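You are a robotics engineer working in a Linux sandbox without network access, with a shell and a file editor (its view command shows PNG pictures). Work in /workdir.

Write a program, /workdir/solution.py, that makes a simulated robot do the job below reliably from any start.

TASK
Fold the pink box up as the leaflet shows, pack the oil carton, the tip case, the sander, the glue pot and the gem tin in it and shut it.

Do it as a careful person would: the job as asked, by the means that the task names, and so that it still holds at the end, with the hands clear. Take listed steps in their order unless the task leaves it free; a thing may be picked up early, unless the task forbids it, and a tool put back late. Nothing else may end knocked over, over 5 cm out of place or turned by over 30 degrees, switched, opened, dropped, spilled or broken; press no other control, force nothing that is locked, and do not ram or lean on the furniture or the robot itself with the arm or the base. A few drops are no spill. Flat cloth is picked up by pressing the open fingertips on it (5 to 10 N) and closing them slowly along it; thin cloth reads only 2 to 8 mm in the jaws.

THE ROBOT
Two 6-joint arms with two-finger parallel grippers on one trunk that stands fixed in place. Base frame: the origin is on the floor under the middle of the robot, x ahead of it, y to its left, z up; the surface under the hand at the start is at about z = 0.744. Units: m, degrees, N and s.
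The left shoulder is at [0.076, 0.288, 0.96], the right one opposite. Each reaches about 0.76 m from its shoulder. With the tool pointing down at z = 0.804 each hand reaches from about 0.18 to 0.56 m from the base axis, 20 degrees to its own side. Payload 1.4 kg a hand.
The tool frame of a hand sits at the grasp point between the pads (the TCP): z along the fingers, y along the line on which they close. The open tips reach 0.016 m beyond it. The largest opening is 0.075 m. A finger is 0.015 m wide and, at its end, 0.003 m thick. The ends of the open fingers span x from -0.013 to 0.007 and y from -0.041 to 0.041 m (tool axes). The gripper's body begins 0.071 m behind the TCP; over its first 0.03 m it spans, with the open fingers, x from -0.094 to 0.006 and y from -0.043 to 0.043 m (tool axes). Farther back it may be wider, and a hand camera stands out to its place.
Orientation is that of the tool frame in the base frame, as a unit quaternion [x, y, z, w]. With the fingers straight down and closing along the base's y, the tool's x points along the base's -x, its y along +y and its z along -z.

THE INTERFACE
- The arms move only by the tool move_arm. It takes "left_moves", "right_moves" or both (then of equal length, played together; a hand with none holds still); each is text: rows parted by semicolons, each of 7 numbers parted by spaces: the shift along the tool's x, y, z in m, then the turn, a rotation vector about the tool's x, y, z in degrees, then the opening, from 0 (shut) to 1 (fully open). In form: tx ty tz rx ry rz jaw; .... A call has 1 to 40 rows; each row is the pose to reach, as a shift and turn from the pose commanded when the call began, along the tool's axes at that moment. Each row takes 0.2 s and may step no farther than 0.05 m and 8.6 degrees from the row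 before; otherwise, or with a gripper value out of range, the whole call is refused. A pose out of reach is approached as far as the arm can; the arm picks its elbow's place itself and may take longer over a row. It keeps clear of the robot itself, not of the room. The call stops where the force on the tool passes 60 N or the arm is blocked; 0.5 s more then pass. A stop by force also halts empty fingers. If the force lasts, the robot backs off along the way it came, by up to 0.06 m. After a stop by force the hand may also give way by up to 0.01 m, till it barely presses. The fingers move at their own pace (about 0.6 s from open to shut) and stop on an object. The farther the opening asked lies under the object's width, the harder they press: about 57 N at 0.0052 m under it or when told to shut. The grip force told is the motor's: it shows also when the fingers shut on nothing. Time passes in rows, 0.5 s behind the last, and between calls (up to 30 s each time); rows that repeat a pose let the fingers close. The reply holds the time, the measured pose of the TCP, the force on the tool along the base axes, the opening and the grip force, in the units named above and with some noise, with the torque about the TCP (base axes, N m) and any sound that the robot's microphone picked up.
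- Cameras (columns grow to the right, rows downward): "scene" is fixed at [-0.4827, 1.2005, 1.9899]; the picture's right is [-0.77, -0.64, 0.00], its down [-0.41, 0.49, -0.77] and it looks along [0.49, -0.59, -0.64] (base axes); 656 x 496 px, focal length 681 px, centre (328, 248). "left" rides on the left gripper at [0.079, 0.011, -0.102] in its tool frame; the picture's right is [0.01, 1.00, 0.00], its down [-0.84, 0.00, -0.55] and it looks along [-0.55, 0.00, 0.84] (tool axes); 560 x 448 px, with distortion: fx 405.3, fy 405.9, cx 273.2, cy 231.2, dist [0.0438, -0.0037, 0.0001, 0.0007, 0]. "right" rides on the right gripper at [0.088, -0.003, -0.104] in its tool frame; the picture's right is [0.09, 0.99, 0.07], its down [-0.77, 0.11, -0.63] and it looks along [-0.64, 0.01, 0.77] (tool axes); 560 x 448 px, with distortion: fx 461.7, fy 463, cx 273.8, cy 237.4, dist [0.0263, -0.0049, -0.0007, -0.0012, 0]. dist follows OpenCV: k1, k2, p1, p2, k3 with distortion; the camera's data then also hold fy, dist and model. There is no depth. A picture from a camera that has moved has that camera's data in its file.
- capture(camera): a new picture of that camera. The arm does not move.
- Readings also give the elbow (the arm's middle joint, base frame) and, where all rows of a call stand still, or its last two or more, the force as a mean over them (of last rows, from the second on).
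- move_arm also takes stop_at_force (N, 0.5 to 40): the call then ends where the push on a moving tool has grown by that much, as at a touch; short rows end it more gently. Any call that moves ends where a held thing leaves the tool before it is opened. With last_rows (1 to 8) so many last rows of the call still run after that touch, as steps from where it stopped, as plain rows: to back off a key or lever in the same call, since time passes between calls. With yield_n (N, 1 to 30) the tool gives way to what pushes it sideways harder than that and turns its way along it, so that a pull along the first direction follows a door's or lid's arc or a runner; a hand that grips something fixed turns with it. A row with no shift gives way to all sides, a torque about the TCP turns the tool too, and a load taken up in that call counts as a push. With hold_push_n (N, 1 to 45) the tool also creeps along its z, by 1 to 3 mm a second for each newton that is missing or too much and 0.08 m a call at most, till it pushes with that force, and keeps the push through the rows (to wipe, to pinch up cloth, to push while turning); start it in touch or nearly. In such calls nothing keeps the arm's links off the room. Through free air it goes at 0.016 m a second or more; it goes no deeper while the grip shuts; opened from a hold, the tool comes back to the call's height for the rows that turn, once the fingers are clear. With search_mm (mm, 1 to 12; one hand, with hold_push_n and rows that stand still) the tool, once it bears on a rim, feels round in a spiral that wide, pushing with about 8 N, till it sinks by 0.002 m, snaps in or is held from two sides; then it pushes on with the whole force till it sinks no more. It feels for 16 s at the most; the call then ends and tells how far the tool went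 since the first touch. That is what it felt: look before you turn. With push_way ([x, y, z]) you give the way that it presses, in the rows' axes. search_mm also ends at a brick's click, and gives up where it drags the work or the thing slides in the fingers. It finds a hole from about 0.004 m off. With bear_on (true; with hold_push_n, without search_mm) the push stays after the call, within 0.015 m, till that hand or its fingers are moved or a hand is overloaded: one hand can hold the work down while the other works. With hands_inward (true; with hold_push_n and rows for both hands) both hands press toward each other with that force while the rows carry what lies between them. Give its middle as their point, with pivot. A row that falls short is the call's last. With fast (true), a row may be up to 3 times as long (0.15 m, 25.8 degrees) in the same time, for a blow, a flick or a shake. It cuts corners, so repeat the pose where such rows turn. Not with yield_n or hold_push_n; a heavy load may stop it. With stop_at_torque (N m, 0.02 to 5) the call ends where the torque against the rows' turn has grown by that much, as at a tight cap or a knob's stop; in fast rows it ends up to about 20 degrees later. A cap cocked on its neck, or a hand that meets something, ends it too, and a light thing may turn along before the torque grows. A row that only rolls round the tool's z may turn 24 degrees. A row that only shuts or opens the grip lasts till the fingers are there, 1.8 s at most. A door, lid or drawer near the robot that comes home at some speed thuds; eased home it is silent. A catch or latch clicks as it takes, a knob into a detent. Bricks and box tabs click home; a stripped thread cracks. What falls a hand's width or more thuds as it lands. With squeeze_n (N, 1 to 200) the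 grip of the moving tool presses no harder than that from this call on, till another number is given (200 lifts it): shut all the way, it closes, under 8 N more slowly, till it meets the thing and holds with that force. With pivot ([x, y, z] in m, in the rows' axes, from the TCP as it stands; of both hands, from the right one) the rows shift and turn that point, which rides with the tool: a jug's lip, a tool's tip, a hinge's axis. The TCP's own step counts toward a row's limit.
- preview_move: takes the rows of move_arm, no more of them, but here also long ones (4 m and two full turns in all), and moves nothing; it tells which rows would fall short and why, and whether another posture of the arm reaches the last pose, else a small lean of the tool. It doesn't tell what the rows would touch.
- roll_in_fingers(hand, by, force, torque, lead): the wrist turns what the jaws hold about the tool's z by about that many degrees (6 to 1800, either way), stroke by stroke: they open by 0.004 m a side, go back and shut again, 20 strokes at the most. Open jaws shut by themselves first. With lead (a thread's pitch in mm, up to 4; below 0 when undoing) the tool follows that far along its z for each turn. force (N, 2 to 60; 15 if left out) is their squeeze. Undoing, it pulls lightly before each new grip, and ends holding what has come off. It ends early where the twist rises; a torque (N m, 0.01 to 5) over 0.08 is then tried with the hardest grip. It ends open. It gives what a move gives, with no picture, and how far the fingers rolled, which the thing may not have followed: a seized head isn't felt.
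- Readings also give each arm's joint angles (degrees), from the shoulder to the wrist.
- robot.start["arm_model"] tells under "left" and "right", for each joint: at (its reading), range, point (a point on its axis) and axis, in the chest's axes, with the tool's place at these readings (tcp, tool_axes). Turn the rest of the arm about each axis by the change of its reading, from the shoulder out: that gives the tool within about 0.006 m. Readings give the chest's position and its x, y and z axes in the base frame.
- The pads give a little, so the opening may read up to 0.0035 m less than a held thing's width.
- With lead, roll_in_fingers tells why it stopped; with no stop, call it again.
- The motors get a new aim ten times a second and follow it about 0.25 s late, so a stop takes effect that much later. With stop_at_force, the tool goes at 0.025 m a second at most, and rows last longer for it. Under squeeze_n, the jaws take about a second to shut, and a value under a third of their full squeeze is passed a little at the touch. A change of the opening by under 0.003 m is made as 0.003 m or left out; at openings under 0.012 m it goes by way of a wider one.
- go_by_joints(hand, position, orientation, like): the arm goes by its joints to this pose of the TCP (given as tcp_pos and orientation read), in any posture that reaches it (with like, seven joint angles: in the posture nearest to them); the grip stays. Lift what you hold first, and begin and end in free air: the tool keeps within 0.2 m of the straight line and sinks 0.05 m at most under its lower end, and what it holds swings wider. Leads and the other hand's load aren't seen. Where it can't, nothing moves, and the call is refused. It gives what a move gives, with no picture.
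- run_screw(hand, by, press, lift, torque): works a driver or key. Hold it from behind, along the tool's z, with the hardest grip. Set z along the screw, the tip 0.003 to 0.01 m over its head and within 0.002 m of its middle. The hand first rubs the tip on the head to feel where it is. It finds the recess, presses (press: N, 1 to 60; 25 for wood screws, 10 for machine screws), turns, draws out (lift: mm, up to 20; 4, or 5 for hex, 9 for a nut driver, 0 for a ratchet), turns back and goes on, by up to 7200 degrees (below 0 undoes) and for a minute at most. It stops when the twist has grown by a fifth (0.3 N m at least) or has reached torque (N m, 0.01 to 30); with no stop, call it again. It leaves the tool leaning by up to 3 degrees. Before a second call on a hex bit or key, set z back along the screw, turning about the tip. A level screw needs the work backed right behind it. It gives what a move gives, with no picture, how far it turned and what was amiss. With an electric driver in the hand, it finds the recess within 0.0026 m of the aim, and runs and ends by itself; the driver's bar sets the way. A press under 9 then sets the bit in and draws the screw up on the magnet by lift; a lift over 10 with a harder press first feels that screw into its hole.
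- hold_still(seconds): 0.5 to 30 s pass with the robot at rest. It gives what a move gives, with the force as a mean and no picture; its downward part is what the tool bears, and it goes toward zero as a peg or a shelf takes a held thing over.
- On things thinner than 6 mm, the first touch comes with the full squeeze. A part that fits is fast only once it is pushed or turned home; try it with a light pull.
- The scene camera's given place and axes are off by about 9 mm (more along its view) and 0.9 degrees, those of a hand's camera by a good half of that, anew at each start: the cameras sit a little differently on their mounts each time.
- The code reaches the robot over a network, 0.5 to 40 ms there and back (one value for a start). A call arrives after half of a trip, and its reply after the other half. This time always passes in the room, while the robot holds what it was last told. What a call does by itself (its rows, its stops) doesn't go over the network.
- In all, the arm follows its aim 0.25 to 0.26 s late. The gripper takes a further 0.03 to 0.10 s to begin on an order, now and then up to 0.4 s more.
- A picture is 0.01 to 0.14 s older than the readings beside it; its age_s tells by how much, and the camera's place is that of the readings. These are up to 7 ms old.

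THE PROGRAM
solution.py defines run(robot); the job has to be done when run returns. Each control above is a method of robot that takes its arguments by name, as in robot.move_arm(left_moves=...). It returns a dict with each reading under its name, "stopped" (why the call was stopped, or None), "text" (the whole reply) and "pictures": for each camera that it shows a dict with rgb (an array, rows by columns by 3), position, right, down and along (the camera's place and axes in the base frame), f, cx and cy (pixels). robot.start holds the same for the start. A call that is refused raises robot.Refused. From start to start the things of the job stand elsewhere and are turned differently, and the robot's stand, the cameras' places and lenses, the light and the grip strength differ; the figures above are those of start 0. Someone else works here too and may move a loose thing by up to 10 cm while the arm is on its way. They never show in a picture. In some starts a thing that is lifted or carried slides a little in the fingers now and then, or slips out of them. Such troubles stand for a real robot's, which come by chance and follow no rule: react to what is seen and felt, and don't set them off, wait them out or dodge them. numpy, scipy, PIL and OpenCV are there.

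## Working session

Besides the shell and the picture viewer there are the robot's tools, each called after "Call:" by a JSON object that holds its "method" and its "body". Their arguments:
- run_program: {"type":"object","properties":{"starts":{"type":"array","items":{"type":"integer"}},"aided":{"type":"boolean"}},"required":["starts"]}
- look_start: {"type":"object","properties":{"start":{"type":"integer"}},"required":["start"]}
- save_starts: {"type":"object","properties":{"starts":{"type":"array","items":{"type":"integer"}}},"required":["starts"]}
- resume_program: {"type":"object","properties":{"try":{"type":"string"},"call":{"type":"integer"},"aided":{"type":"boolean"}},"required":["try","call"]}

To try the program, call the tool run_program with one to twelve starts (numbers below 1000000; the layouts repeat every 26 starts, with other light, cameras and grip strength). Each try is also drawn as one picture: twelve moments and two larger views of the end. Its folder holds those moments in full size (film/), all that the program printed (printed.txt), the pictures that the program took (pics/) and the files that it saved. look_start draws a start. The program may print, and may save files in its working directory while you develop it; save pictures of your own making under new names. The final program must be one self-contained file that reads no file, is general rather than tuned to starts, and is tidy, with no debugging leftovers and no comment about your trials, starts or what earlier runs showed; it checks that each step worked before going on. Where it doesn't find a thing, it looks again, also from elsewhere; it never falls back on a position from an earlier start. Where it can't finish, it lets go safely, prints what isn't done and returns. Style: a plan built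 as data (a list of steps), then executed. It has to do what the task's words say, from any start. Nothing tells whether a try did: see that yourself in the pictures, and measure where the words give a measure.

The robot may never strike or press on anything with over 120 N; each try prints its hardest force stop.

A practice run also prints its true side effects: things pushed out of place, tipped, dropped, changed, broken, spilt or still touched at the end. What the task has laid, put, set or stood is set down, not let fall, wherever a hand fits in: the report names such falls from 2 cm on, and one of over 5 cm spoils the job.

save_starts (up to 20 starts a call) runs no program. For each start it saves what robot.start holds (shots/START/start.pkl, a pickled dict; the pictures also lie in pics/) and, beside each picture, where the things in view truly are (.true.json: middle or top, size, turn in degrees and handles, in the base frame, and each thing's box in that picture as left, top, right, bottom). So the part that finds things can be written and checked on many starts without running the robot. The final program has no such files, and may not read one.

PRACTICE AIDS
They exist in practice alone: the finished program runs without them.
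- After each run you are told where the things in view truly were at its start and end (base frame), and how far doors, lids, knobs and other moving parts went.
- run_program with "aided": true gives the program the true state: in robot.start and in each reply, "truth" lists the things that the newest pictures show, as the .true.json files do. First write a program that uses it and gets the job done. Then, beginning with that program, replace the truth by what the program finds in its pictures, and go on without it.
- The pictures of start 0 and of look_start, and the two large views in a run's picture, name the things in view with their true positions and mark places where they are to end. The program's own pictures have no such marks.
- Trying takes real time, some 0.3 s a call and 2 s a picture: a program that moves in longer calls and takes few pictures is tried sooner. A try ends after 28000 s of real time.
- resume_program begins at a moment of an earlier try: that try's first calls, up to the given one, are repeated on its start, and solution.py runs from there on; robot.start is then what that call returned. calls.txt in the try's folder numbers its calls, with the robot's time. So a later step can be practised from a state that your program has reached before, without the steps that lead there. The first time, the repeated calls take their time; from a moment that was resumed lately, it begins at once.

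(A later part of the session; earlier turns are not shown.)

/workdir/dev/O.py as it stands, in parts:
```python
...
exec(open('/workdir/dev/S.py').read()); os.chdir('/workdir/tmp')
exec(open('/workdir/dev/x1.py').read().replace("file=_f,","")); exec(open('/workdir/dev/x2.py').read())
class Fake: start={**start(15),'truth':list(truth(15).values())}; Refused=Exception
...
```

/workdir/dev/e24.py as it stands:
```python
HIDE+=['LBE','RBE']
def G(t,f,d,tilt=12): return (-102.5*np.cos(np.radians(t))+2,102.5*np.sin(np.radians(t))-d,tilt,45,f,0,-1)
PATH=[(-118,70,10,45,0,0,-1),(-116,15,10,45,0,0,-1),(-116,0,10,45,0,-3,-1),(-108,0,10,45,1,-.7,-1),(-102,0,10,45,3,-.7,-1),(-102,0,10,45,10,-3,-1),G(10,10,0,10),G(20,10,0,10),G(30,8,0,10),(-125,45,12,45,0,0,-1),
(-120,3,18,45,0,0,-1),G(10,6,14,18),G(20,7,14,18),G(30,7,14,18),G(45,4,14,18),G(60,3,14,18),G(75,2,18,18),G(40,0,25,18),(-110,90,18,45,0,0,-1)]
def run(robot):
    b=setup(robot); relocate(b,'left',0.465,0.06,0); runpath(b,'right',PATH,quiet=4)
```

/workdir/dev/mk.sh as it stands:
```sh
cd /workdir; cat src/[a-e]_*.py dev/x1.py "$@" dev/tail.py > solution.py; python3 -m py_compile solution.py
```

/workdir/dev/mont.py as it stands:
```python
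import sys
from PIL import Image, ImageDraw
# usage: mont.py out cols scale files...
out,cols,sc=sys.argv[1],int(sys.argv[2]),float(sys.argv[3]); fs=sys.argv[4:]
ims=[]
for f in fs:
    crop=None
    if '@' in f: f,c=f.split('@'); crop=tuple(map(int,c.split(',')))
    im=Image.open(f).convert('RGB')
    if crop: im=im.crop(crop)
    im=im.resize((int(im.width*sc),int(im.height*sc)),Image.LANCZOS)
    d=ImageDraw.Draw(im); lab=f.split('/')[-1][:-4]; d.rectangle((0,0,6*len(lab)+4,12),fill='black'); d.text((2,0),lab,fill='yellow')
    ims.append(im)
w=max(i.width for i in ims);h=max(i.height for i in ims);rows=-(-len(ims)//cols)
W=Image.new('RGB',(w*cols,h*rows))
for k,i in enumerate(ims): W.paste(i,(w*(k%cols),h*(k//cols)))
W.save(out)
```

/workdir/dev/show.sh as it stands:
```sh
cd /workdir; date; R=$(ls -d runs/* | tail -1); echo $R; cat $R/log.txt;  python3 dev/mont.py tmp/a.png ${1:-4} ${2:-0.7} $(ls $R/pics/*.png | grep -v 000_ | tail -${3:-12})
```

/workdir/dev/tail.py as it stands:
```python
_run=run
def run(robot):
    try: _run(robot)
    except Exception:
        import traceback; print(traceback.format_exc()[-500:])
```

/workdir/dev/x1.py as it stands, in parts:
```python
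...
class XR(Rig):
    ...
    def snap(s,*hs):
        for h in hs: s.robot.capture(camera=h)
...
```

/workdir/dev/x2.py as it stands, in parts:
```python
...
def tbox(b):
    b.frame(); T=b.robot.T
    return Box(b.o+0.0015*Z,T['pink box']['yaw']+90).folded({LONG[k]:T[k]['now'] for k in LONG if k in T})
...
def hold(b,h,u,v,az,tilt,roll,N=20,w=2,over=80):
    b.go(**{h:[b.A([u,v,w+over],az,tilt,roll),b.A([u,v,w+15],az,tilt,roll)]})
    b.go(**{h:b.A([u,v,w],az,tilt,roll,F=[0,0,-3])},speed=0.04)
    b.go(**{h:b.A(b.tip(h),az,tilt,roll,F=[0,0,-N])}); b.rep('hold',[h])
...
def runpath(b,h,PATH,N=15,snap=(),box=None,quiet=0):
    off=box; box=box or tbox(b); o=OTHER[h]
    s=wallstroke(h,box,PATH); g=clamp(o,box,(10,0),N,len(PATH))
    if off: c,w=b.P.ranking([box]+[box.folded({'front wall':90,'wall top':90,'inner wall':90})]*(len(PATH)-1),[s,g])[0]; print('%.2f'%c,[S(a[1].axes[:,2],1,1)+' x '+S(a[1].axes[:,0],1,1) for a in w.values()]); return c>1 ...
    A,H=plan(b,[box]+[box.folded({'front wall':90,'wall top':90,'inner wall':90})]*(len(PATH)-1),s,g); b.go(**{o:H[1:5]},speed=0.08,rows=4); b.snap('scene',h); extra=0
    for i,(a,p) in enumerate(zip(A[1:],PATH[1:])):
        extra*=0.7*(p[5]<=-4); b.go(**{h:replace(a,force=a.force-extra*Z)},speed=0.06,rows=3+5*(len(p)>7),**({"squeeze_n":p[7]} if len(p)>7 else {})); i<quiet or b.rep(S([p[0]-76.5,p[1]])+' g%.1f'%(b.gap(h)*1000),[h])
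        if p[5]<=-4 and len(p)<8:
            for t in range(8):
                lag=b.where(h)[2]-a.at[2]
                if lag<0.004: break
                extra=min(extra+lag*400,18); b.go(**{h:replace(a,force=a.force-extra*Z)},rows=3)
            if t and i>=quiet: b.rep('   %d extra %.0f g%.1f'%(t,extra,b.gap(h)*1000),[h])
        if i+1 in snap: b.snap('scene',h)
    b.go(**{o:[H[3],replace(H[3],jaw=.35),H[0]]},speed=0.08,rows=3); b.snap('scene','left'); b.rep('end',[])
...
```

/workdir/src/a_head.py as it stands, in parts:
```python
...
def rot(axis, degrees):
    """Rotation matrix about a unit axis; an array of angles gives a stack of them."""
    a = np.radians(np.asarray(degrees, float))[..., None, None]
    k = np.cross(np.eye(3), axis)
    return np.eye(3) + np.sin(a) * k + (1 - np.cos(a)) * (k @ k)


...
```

```bash
cd /workdir
python3 - <<'E'
s=open('dev/x2.py').read()
s=s.replace("b.snap('scene',h); extra=0\n","b.snap('scene',h); extra=0\n    new=tbox(b); R=rot(Z,new.turn-box.turn); A=[replace(a,at=new.origin+R@(a.at-box.origin),axes=R@a.axes) for a in A]\n")
open('dev/x2.py','w').write(s)
E
bash dev/mk.sh dev/x2.py dev/e24.py
```

```text
(no output)
```

Call:
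{"method": "resume_program", "body": {"try": "055_start15", "call": 161, "aided": true}}

```text
start 15: the program ran to its end; ended at 303 s after 36 calls; force stops 0; side effects: none; picture: runs/057_start15/film.png
truly, at the start (base frame, m): pink box middle [0.407, 0.054, 0.741], turned -92.0 degrees; oil carton middle [0.534, -0.373, 0.757], turned 80.0 degrees; pink box inside top [0.409, 0.054, 0.742], turned -92.0 degrees; tip case middle [0.472, -0.321, 0.756], turned 96.0 degrees; sander middle [0.426, -0.288, 0.757], turned 80.0 degrees; glue pot middle [0.368, -0.253, 0.757], turned 171.0 degrees; gem tin middle [0.367, -0.18, 0.758], turned -13.0 degrees; pink box wall top middle [0.279, 0.059, 0.741], turned to -0.0 degrees (shut 90.0, open 0.0); pink box inner wall middle [0.252, 0.06, 0.741], turned to 0.0 degrees (shut 90.0, open 0.0); pink box front wall middle [0.307, 0.058, 0.741], turned to -0.0 degrees (shut 90.0, open 0.0); pink box right front ear middle [0.301, -0.063, 0.741], turned to -0.0 degrees (shut 90.0, open 0.0); kit goods board middle [0.444, -0.285, 0.744], turned -131.0 degrees; pink box right side middle [0.403, -0.066, 0.741], turned to 0.0 degrees (shut 90.0, open 0.0); pink box left front ear middle [0.309, 0.178, 0.741], turned to -0.0 degrees (shut 90.0, open 0.0); pink box left side middle [0.412, 0.175, 0.741], turned to 0.0 degrees (shut 90.0, open 0.0); pink box back wall middle [0.508, 0.051, 0.741], turned to -0.0 degrees (shut 90.0, open 0.0)
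truly, at the end (base frame, m): pink box middle [0.476, 0.064, 0.741], turned -86.0 degrees; pink box inside top [0.478, 0.064, 0.742], turned -86.0 degrees; pink box left side middle [0.469, 0.162, 0.765], turned to 85.4 degrees (shut 90.0, open 0.0); pink box left back ear middle [0.544, 0.141, 0.767], turned to 89.7 degrees (shut 90.0, open 0.0); pink box inner wall middle [0.321, 0.053, 0.745], turned to -0.8 degrees (shut 90.0, open 0.0); pink box left front ear middle [0.397, 0.128, 0.767], turned to 88.3 degrees (shut 90.0, open 0.0); pink box wall top middle [0.348, 0.055, 0.744], turned to -1.2 degrees (shut 90.0, open 0.0); pink box front wall middle [0.375, 0.057, 0.742], turned to 3.7 degrees (shut 90.0, open 0.0); pink box right front ear middle [0.407, -0.012, 0.768], turned to 88.1 degrees (shut 90.0, open 0.0); pink box back wall middle [0.576, 0.072, 0.741], turned to -0.0 degrees (shut 90.0, open 0.0); pink box right side middle [0.483, -0.035, 0.765], turned to 82.2 degrees (shut 90.0, open 0.0); pink box left lid wing middle [0.667, 0.189, 0.741], turned to 0.1 degrees (shut 90.0, open 0.0); pink box right back ear middle [0.553, -0.003, 0.768], turned to 93.8 degrees (shut 90.0, open 0.0); pink box lid middle [0.672, 0.079, 0.741], turned to 0.0 degrees (shut 90.0, open 0.0); leaflet middle [0.646, 0.432, 0.872], turned -87.0 degrees; pink box right lid wing middle [0.683, -0.031, 0.741], turned to 0.0 degrees (shut 90.0, open 0.0)
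truly, parts that move: pink box wall top turns from 90 (shut) to 0 (open) degrees: -0 at the start, -1.2 to 13 on the way, -1.2 at the end; pink box inner wall turns from 90 (shut) to 0 (open) degrees: 0 at the start, -0.8 to 11.8 on the way, -0.8 at the end; pink box front wall turns from 90 (shut) to 0 (open) degrees: -0 at the start, -0 to 22 on the way, 3.7 at the end; pink box right front ear turns from 90 (shut) to 0 (open) degrees: -0 at the start, -0 to 88.3 on the way, 88.1 at the end; pink box right side turns from 90 (shut) to 0 (open) degrees: 0 at the start, 0 to 82.2 on the way, 82.2 at the end; pink box left front ear turns from 90 (shut) to 0 (open) degrees: -0 at the start, -0 to 88.4 on the way, 88.3 at the end; pink box left side turns from 90 (shut) to 0 (open) degrees: 0 at the start, 0 to 89.2 on the way, 85.4 at the end; pink box back wall turns from 90 (shut) to 0 (open) degrees: -0 at the start, -0 to 0.3 on the way, -0 at the end
```

```bash
cd /workdir && bash dev/show.sh 4 0.55 12 | cut -c1-170; tail -3 $(ls -d runs/* | tail -1)/calls.txt
```

```text
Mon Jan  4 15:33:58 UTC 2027
runs/057_start15
plan 0.00 (0.0s) l at 0,102,22 z -0.0,-0.3,-1.0 x -1.0,0.0,-0.0
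grip 0.0022 l -3,100,22 F1,0,-1 box 2,1,1 y-1 t0 | LS=74 RS=82 LFE=88 RFE=88
moved box 58,7,1 y1 t0 | LS=74 RS=82 LFE=88 RFE=88
plan 0.09 (0.5s) r at -170,-20,20 z 0.2,0.3,-1.0 x 0.1,-1.0,-0.3 l at 10,103,24 z 0.0,-0.3,-1.0 x -1.0,-0.0,-0.0
-178,0 g46.2 r -147,-26,9 F3,-4,-0 box 7,3,1 y5 t0 | LS=89 RS=82 LFE=88 RFE=88
-175,18 g46.2 r -142,-28,27 F9,2,2 box 9,4,1 y6 t0 | LS=89 RS=82 LFE=88 RFE=88 FW=6 WT=5 IW=4
-171,35 g46.2 r -134,-28,48 F4,-0,-0 box 9,4,1 y6 t0 | LS=89 RS=82 LFE=88 RFE=88 FW=12 WT=12 IW=11
-163,51 g45.9 r -125,-28,66 F5,0,2 box 9,4,1 y6 t0 | LS=89 RS=82 LFE=88 RFE=88 FW=22 WT=13 IW=12
-202,45 g45.6 r -178,-18,56 F-3,-3,-1 box 9,4,1 y6 t0 | LS=89 RS=82 LFE=88 RFE=88 FW=4
-196,3 g45.6 r -175,-20,13 F1,-0,-2 box 9,4,1 y6 t0 | LS=89 RS=82 LFE=88 RFE=88 FW=4
-175,4 g45.6 r -119,-12,33 F-4,-4,-1 box 9,4,1 y6 t0 | LS=89 RS=82 LFE=88 RFE=88 FW=4
-171,21 g45.6 r -107,-12,56 F-1,-1,2 box 9,4,1 y6 t0 | LS=89 RS=82 LFE=88 RFE=88 FW=4
-163,37 g45.6 r -99,-14,72 F0,-1,3 box 9,4,1 y6 t0 | LS=89 RS=82 LFE=88 RFE=88 FW=4
-147,58 g45.6 r -101,-16,84 F2,2,2 box 9,4,1 y6 t0 | LS=89 RS=82 LFE=88 RFE=88 FW=4
-126,75 g45.6 r -85,-18,94 F4,2,0 box 9,4,1 y5 t0 | LS=89 RS=82 LFE=88 RFE=88 FW=4
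-101,81 g45.6 r -67,-19,98 F1,0,0 box 9,4,1 y5 t0 | LS=89 RS=82 LFE=88 RFE=88 FW=4
-153,41 g45.6 r -131,-18,54 F-3,-4,-1 box 9,4,1 y5 t0 | LS=89 RS=82 LFE=88 RFE=88 FW=4
-186,90 g45.6 r -165,-20,102 F2,5,1 box 9,4,1 y5 t0 | LS=89 RS=82 LFE=88 RFE=88 FW=4
end box 5,1,1 y4 t0 | LS=85 RS=82 LFE=88 RFE=88 FW=4
195 303.2 s move_arm
196 303.2 s capture
197 303.3 s capture
```

```bash
cd /workdir && ls dev src runs | head -120
```

```text
dev:
L0.py
O.py
S.py
cam0.py
e1.py
e10.py
e11.py
e12.py
e13.py
e14.py
e15.py
e16.py
e17.py
e18.py
e19.py
e2.py
e20.py
e21.py
e22.py
e23.py
e24.py
e3.py
e4.py
e5.py
e6.py
e7.py
e8.py
e9.py
fit0.py
kin.py
lib0.py
mk.sh
mont.py
show.sh
tail.py
x0.py
x1.py
x2.py

runs:
002_start1
004_start0
005_start15
006_start15
007_start15
008_start15
009_start15
010_start15
011_start15
012_start15
013_start15
014_start15
015_start15
016_start15
017_start15
018_start15
019_start15
020_start15
021_start15
022_start15
023_start15
024_start15
025_start15
026_start15
027_start15
028_start15
029_start15
030_start15
031_start15
032_start15
033_start15
034_start15
035_start15
036_start15
037_start15
038_start15
039_start15
040_start15
041_start15
042_start15
043_start15
044_start15
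045_start15
046_start15
047_start15
048_start15
049_start15
050_start15
051_start15
052_start15
053_start15
054_start15
055_start15
056_start15
057_start15

src:
a_head.py
b_arm.py
c_rig.py
d_box.py
e_plan.py
```

```bash
cd /workdir && cat src/a_head.py src/b_arm.py src/c_rig.py
```

```text
"""Fold the pink mailer box as its leaflet shows, pack the five goods and shut the lid."""
from dataclasses import dataclass, field, replace

import cv2
import numpy as np
from scipy.ndimage import map_coordinates
from scipy.optimize import least_squares
from scipy.spatial.transform import Rotation

HANDS = ("left", "right")
OTHER = {"left": "right", "right": "left"}
SIGN = {"left": 1, "right": -1}
X, Y, Z = np.eye(3)
DOWN = np.diag([-1.0, 1.0, -1.0])
TIP = np.array([-0.003, 0.0, 0.016])  # middle of the fingertips, tool axes
OPENING = 0.075


class Failed(Exception):
    """A step could not be brought to its end."""


def rot(axis, degrees):
    """Rotation matrix about a unit axis; an array of angles gives a stack of them."""
    a = np.radians(np.asarray(degrees, float))[..., None, None]
    k = np.cross(np.eye(3), axis)
    return np.eye(3) + np.sin(a) * k + (1 - np.cos(a)) * (k @ k)


def rotvec(matrix):
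    return Rotation.from_matrix(matrix).as_rotvec()


def unrotvec(vector):
    return Rotation.from_rotvec(vector).as_matrix()


def wrap(degrees, period=360):
    return (degrees + period / 2) % period - period / 2


def heading(vector):
    return np.degrees(np.arctan2(vector[1], vector[0]))


def attitude(azimuth, tilt, roll=0):
    """Tool axes with the fingers tilted from straight down toward an azimuth, then rolled."""
    return rot(Z, azimuth) @ rot(Y, -np.asarray(tilt)) @ rot(Z, roll) @ DOWN


class Arm:
    """Kinematics and joint springs of one arm."""

    JOINTS = [0, 1, 3, 4, 5, 6]
    SQUARE = np.array([0.0, 0.0, 90.0, 0.0, 90.0, 0.0])  # upper arm upright, the rest level
    STIFFNESS = np.array([80.0, 80.0, 80.0, 10.0, 10.0, 10.0])  # N m / rad

    # Balls (mm) that fill a finger (tool x, z, radius), the gripper (tool x, y, z, radius)
    # and the arm (link, ahead of and above the wrist in the square posture, radius).
    FINGER = np.array([(2, 13, 3), (-7, 13, 3), (2, 0, 4), (-16, 0, 4), (0, -14, 6), (-26, -14, 6),
                       (-2, -29, 8), (-20, -29, 8), (-38, -29, 8), (-5, -44, 11), (-30, -44, 11),
                       (-58, -46, 11), (-82, -56, 11)]) / 1000
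    GRIPPER = np.array([(x, y, -66, 18) for x in (-8, -42, -76) for y in (-28, 28)]
                       + [(-44, 0, z, 31) for z in (-95, -130, -165)]
                       + [(20, 0, -110, 10), (50, 0, -110, 10), (90, 0, -113, 22)]) / 1000
    LINKS = [(3, 74, 55, 38), (3, 30, 40, 28), (2, 0, 0, 40), (2, -60, 0, 32), (2, -110, 0, 32),
             (2, -160, 0, 32), (2, -210, -10, 40), (2, -245, -60, 60)]
    RADII = np.r_[FINGER[:, 2], FINGER[:, 2], GRIPPER[:, 3], np.array(LINKS)[:, 3] / 1000]
    FINGERS = 2 * len(FINGER)

    def __init__(self, start, hand):
        model = start["arm_model"][hand]
        chest, origin = np.array(start["chest axes"]), np.array(start["chest position"])
        self.zero = np.array(model["at"])[self.JOINTS]
        self.limits = np.array(model["range"])[self.JOINTS]
        self.points = np.array(model["point"])[self.JOINTS] @ chest + origin
        axes = np.array(model["axis"])[self.JOINTS] @ chest
        self.axes = axes / np.linalg.norm(axes, axis=1)[:, None]
        self.tcp = np.array(model["tcp"]) @ chest + origin
        self.tool = unrotvec(rotvec((np.array(model["tool_axes"]) @ chest).T))
        links, shifts = self.links(self.SQUARE)
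        self.tcp, self.tool = self.forward(self.SQUARE)
        self.points = np.einsum("kij,kj->ki", links, self.points) + shifts
        self.axes = np.round(np.einsum("kij,kj->ki", links, self.axes))
        self.zero = self.SQUARE

    def links(self, q):
        """Turn and shift of each link from where it is in the square posture."""
        turn, shift, turns, shifts = np.eye(3), np.zeros(3), [], []
        for k, (point, axis) in enumerate(zip(self.points, self.axes)):
            after = turn @ rot(axis, q[..., k] - self.zero[k])
            turn, shift = after, shift + (turn - after) @ point
            turns.append(turn)
            shifts.append(shift)
        return np.stack(turns, -3), np.stack(shifts, -2)

    def forward(self, q):
        turns, shifts = self.links(q)
        return turns[..., 5, :, :] @ self.tcp + shifts[..., 5, :], turns[..., 5, :, :] @ self.tool

    def inverse(self, tcp, axes):
        """Joint angles for a pose, and the room (degrees) left to the joints' ends."""
        base, shoulder, elbow, wrist, knuckle, flange = self.points
        centre = np.array([knuckle[0], flange[1], flange[2]])
        hand = axes @ self.tool.T
        w = tcp + hand @ (centre - self.tcp) - base
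        yaw = np.degrees(np.arctan2(w[..., 1], w[..., 0]))
        hand = rot(Z, -yaw) @ hand
        pitch = np.arctan2(-hand[..., 2, 0], hand[..., 0, 0])
        swing = np.degrees(np.arcsin(np.clip(hand[..., 1, 0], -1, 1)))
        rest = rot(Z, -swing) @ rot(Y, -np.degrees(pitch)) @ hand
        roll = np.degrees(np.arctan2(rest[..., 2, 1], rest[..., 1, 1]))
        fore, last = elbow - wrist, centre[0] - wrist[0]
        a, b = elbow[2] - shoulder[2], np.hypot(fore[0], fore[2])
        out = np.hypot(w[..., 0], w[..., 1]) - last * np.cos(pitch) - (shoulder - base)[0]
        up = w[..., 2] + last * np.sin(pitch) - (shoulder - base)[2]
        cosine = (out ** 2 + up ** 2 - a * a - b * b) / (2 * a * b)
        bend = np.arccos(np.clip(cosine, -1, 1))
        q1 = np.degrees(np.arctan2(out, up) - np.arctan2(b * np.sin(bend), a + b * np.cos(bend)))
        q2 = np.degrees(bend + np.arctan2(-fore[2], -fore[0]))
        q = np.stack([yaw * self.axes[0, 2], q1, q2, np.degrees(pitch) - q1 - q2 + 90,
                      90 + swing * self.axes[4, 2], roll * self.axes[5, 0]], -1)
        room = np.minimum(q - self.limits[:, 0], self.limits[:, 1] - q).min(-1)
        return q, np.minimum(room, np.degrees(bend) - 15 - 100 * np.maximum(cosine - 1, 0))

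    def jacobian(self, q, point):
        """How a point of the hand moves with each joint (m / rad), one row for each joint."""
        turns, shifts = self.links(q)
        axes = np.einsum("...kij,kj->...ki", turns, self.axes)
        points = np.einsum("...kij,kj->...ki", turns, self.points) + shifts
        return np.cross(axes, point[..., None, :] - points)

    def strain(self, q, point, force):
        """How far (degrees) the joints' aims must lead for the point to push with this force."""
        torque = np.einsum("...ki,...i->...k", self.jacobian(q, point), force)
        return np.degrees(torque / self.STIFFNESS)



    def led(self, aim):
        """Joint angles to command for an aim."""
        q = self.inverse(*aim.pose)[0]
        return np.clip(q + self.strain(q, aim.at, aim.force), self.limits[:, 0] + 0.5, self.limits[:, 1] - 0.5)

    def balls(self, q, jaw):
        """Middles of the balls that fill fingers, gripper and forearm."""
        turns, shifts = self.links(q)
        x, z, radius = self.FINGER.T
        hand = np.vstack([np.c_[x, side * (jaw * OPENING / 2 + radius - 0.001), z] for side in (1, -1)]
                         + [self.GRIPPER[:, :3]]) @ self.tool.T + self.tcp
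        parts = [(5, hand)] + [(k, self.points[3] + np.array([[ahead, 0, above]]) / 1000)
                               for k, ahead, above, _ in self.LINKS]
        return np.concatenate([points @ np.swapaxes(turns[..., k, :, :], -1, -2) + shifts[..., k, None, :]
                               for k, points in parts], -2)
@dataclass
class Aim:
    """Where a point of the tool is to be, and the force with which it is to push there.

    While a move is being chosen, places and axes are stacks: one entry for each candidate."""

    at: np.ndarray
    axes: np.ndarray
    jaw: float = 0.0
    force: np.ndarray = field(default_factory=lambda: np.zeros(3))
    point: np.ndarray = field(default_factory=TIP.copy)

    def about(self, point):
        return replace(self, at=self.at + self.axes @ (point - self.point), point=point)

    def shifted(self, by):
        return replace(self, at=self.at + by, force=np.zeros(3))

    def pick(self, index):
        return replace(self, at=self.at[index] if self.at.ndim > 1 else self.at, axes=self.axes[index])

    @property
    def pose(self):
        return self.at - self.axes @ self.point, self.axes


class Rig:
    """Both arms, commanded by aims in the base frame."""

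    FRICTION = np.array([0.1, 0.5, 0.25, 0.3, 0.2, 0.3])  # degrees by which a joint trails

    def __init__(self, robot):
        self.robot, self.reply = robot, robot.start
        self.arm = {h: Arm(robot.start, h) for h in HANDS}
        self.offset = {h: np.zeros(6) for h in HANDS}  # true joint angles less their readings
        self.sent = {h: self.reading(h) for h in HANDS}
        self.lead = {h: np.zeros(6) for h in HANDS}
        self.aim = {h: Aim(self.where(h), self.axes(h), 1.0) for h in HANDS}
        self.heard = ""

    def reading(self, hand):
        return (np.array(self.reply[hand + "_tcp_pos"]),
                Rotation.from_quat(self.reply[hand + "_orientation"]).as_matrix())

    def joints(self, hand):
        return self.arm[hand].inverse(*self.reading(hand))[0]

    def axes(self, hand):
        return self.arm[hand].forward(self.joints(hand) + self.offset[hand])[1]

    def where(self, hand, point=TIP):
        tcp, axes = self.arm[hand].forward(self.joints(hand) + self.offset[hand])
        return tcp + axes @ point

    def gap(self, hand):
        return self.reply[hand + "_gripper_width"]

    def course(self, hand, first, last, rows):
        """Poses to command on the straight way between two aims."""
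        arm, first = self.arm[hand], first.about(last.point)
        s = np.linspace(0, 1, rows + 1)[:, None]
        at = first.at + s * (last.at - first.at)
        axes = first.axes @ unrotvec(s * rotvec(first.axes.T @ last.axes))
        q = arm.inverse(at - axes @ last.point, axes)[0]
        return self.command(hand, q, arm.strain(q, at, first.force + s * (last.force - first.force)),
                            first.jaw + s[:, 0] * (last.jaw - first.jaw))

    def command(self, hand, q, strain, jaws):
        """Poses to command so that the joints, soft and with friction, pass through these angles."""
        arm, steps, q = self.arm[hand], np.diff(q, axis=0), (q + strain)[1:]
        for k, step in enumerate(steps):
            self.lead[hand] = np.clip(self.lead[hand] + 2 * step, -self.FRICTION, self.FRICTION)
            q[k] += self.lead[hand] - self.offset[hand]
        q = np.clip(q, arm.limits[:, 0] + 0.5, arm.limits[:, 1] - 0.5)
        return list(zip(*arm.forward(q), jaws[1:]))

    def travel(self, route, aims):
        """Take the arms through rows of joint angles (left, then right) to these aims."""
        poses = {h: self.command(h, route[:, HANDS.index(h)], 0, [a.jaw] * len(route)) for h, a in aims.items()}
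        self.aim.update(aims)
        return self.send(poses)

    def move(self, aims, speed=0.2, rows=1, **options):
        """Take each hand through its aim or list of aims; false if a row fell short."""
        ways = {h: a if isinstance(a, list) else [a] for h, a in aims.items()}
        poses = {h: [] for h in ways}
        for k in range(max(map(len, ways.values()))):
            ends = {h: way[min(k, len(way) - 1)] for h, way in ways.items()}
            need = [rows]
            for h, end in ends.items():
                now = self.aim[h].about(end.point)
                need += [np.linalg.norm(end.at - now.at) / (0.2 * speed),
                         np.degrees(np.linalg.norm(rotvec(now.axes.T @ end.axes))) / 7.5,
                         np.linalg.norm(end.force - now.force) / 5]
            for h, end in ends.items():
                poses[h] += self.course(h, self.aim[h], end, int(np.ceil(max(need))))
                self.aim[h] = end
        return self.send(poses, **options)

    def spell(self, hand, poses):
        """Rows of text for poses; the rotation vectors run on smoothly beyond half a turn."""
        (origin, axes), last, rows = self.sent[hand], np.zeros(3), []
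        for place, turned, jaw in poses:
            turn = np.degrees(rotvec(axes.T @ turned))
            last = min(turn, turn - 360 * turn / max(np.linalg.norm(turn), 1e-9), key=lambda t: np.linalg.norm(t - last))
            rows.append(" ".join(f"{v:.5f}" for v in (*(place - origin) @ axes, *last, jaw)))
        return "; ".join(rows)

    def allows(self, route, ways):
        """Whether the robot's own check lets the arms take this route and then these ways."""
        moves = {}
        for h, way in ways.items():
            q = [*route[np.linspace(0, len(route) - 1, 7).astype(int)[1:], HANDS.index(h)],
                 *(self.arm[h].led(aim) for aim in way[:34])]
            moves[h + "_moves"] = self.spell(h, [(*self.arm[h].forward(row), way[0].jaw) for row in q])
        try:
            return "fall short" not in self.robot.preview_move(**moves)["text"]
        except self.robot.Refused:
            return False

    def send(self, poses, **options):
        """Play commanded poses, split so that no row and no call is too long."""
        rows, before = [], {h: self.sent[h] for h in poses}
        for row in zip(*poses.values()):
            row = dict(zip(poses, row))
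            steps = {h: (p - before[h][0], rotvec(before[h][1].T @ r)) for h, (p, r, _) in row.items()}
            parts = 1 + int(max(max(np.linalg.norm(d) / 0.049, np.degrees(np.linalg.norm(t)) / 8.4)
                                for d, t in steps.values()))
            for s in np.arange(1, parts + 1) / parts:
                rows.append({h: (before[h][0] + s * d, before[h][1] @ unrotvec(s * t), row[h][2])
                             for h, (d, t) in steps.items()})
            before = row
        for k in range(0, len(rows), 40):
            moves = {h + "_moves": self.spell(h, [row[h] for row in rows[k:k + 40]]) for h in poses}
            self.sent.update({h: pose[:2] for h, pose in rows[k:k + 40][-1].items()})
            self.reply = self.robot.move_arm(**moves, **options)
            self.heard += self.reply["text"]
            lost = [h for h in HANDS if self.reply["stopped"] or h + " hand out of reach" in self.reply["text"]]
            for h in lost:
                self.sent[h] = self.reading(h)
                self.aim[h] = Aim(self.where(h), self.axes(h), self.aim[h].jaw)
            if lost:
                return False
        return True
```

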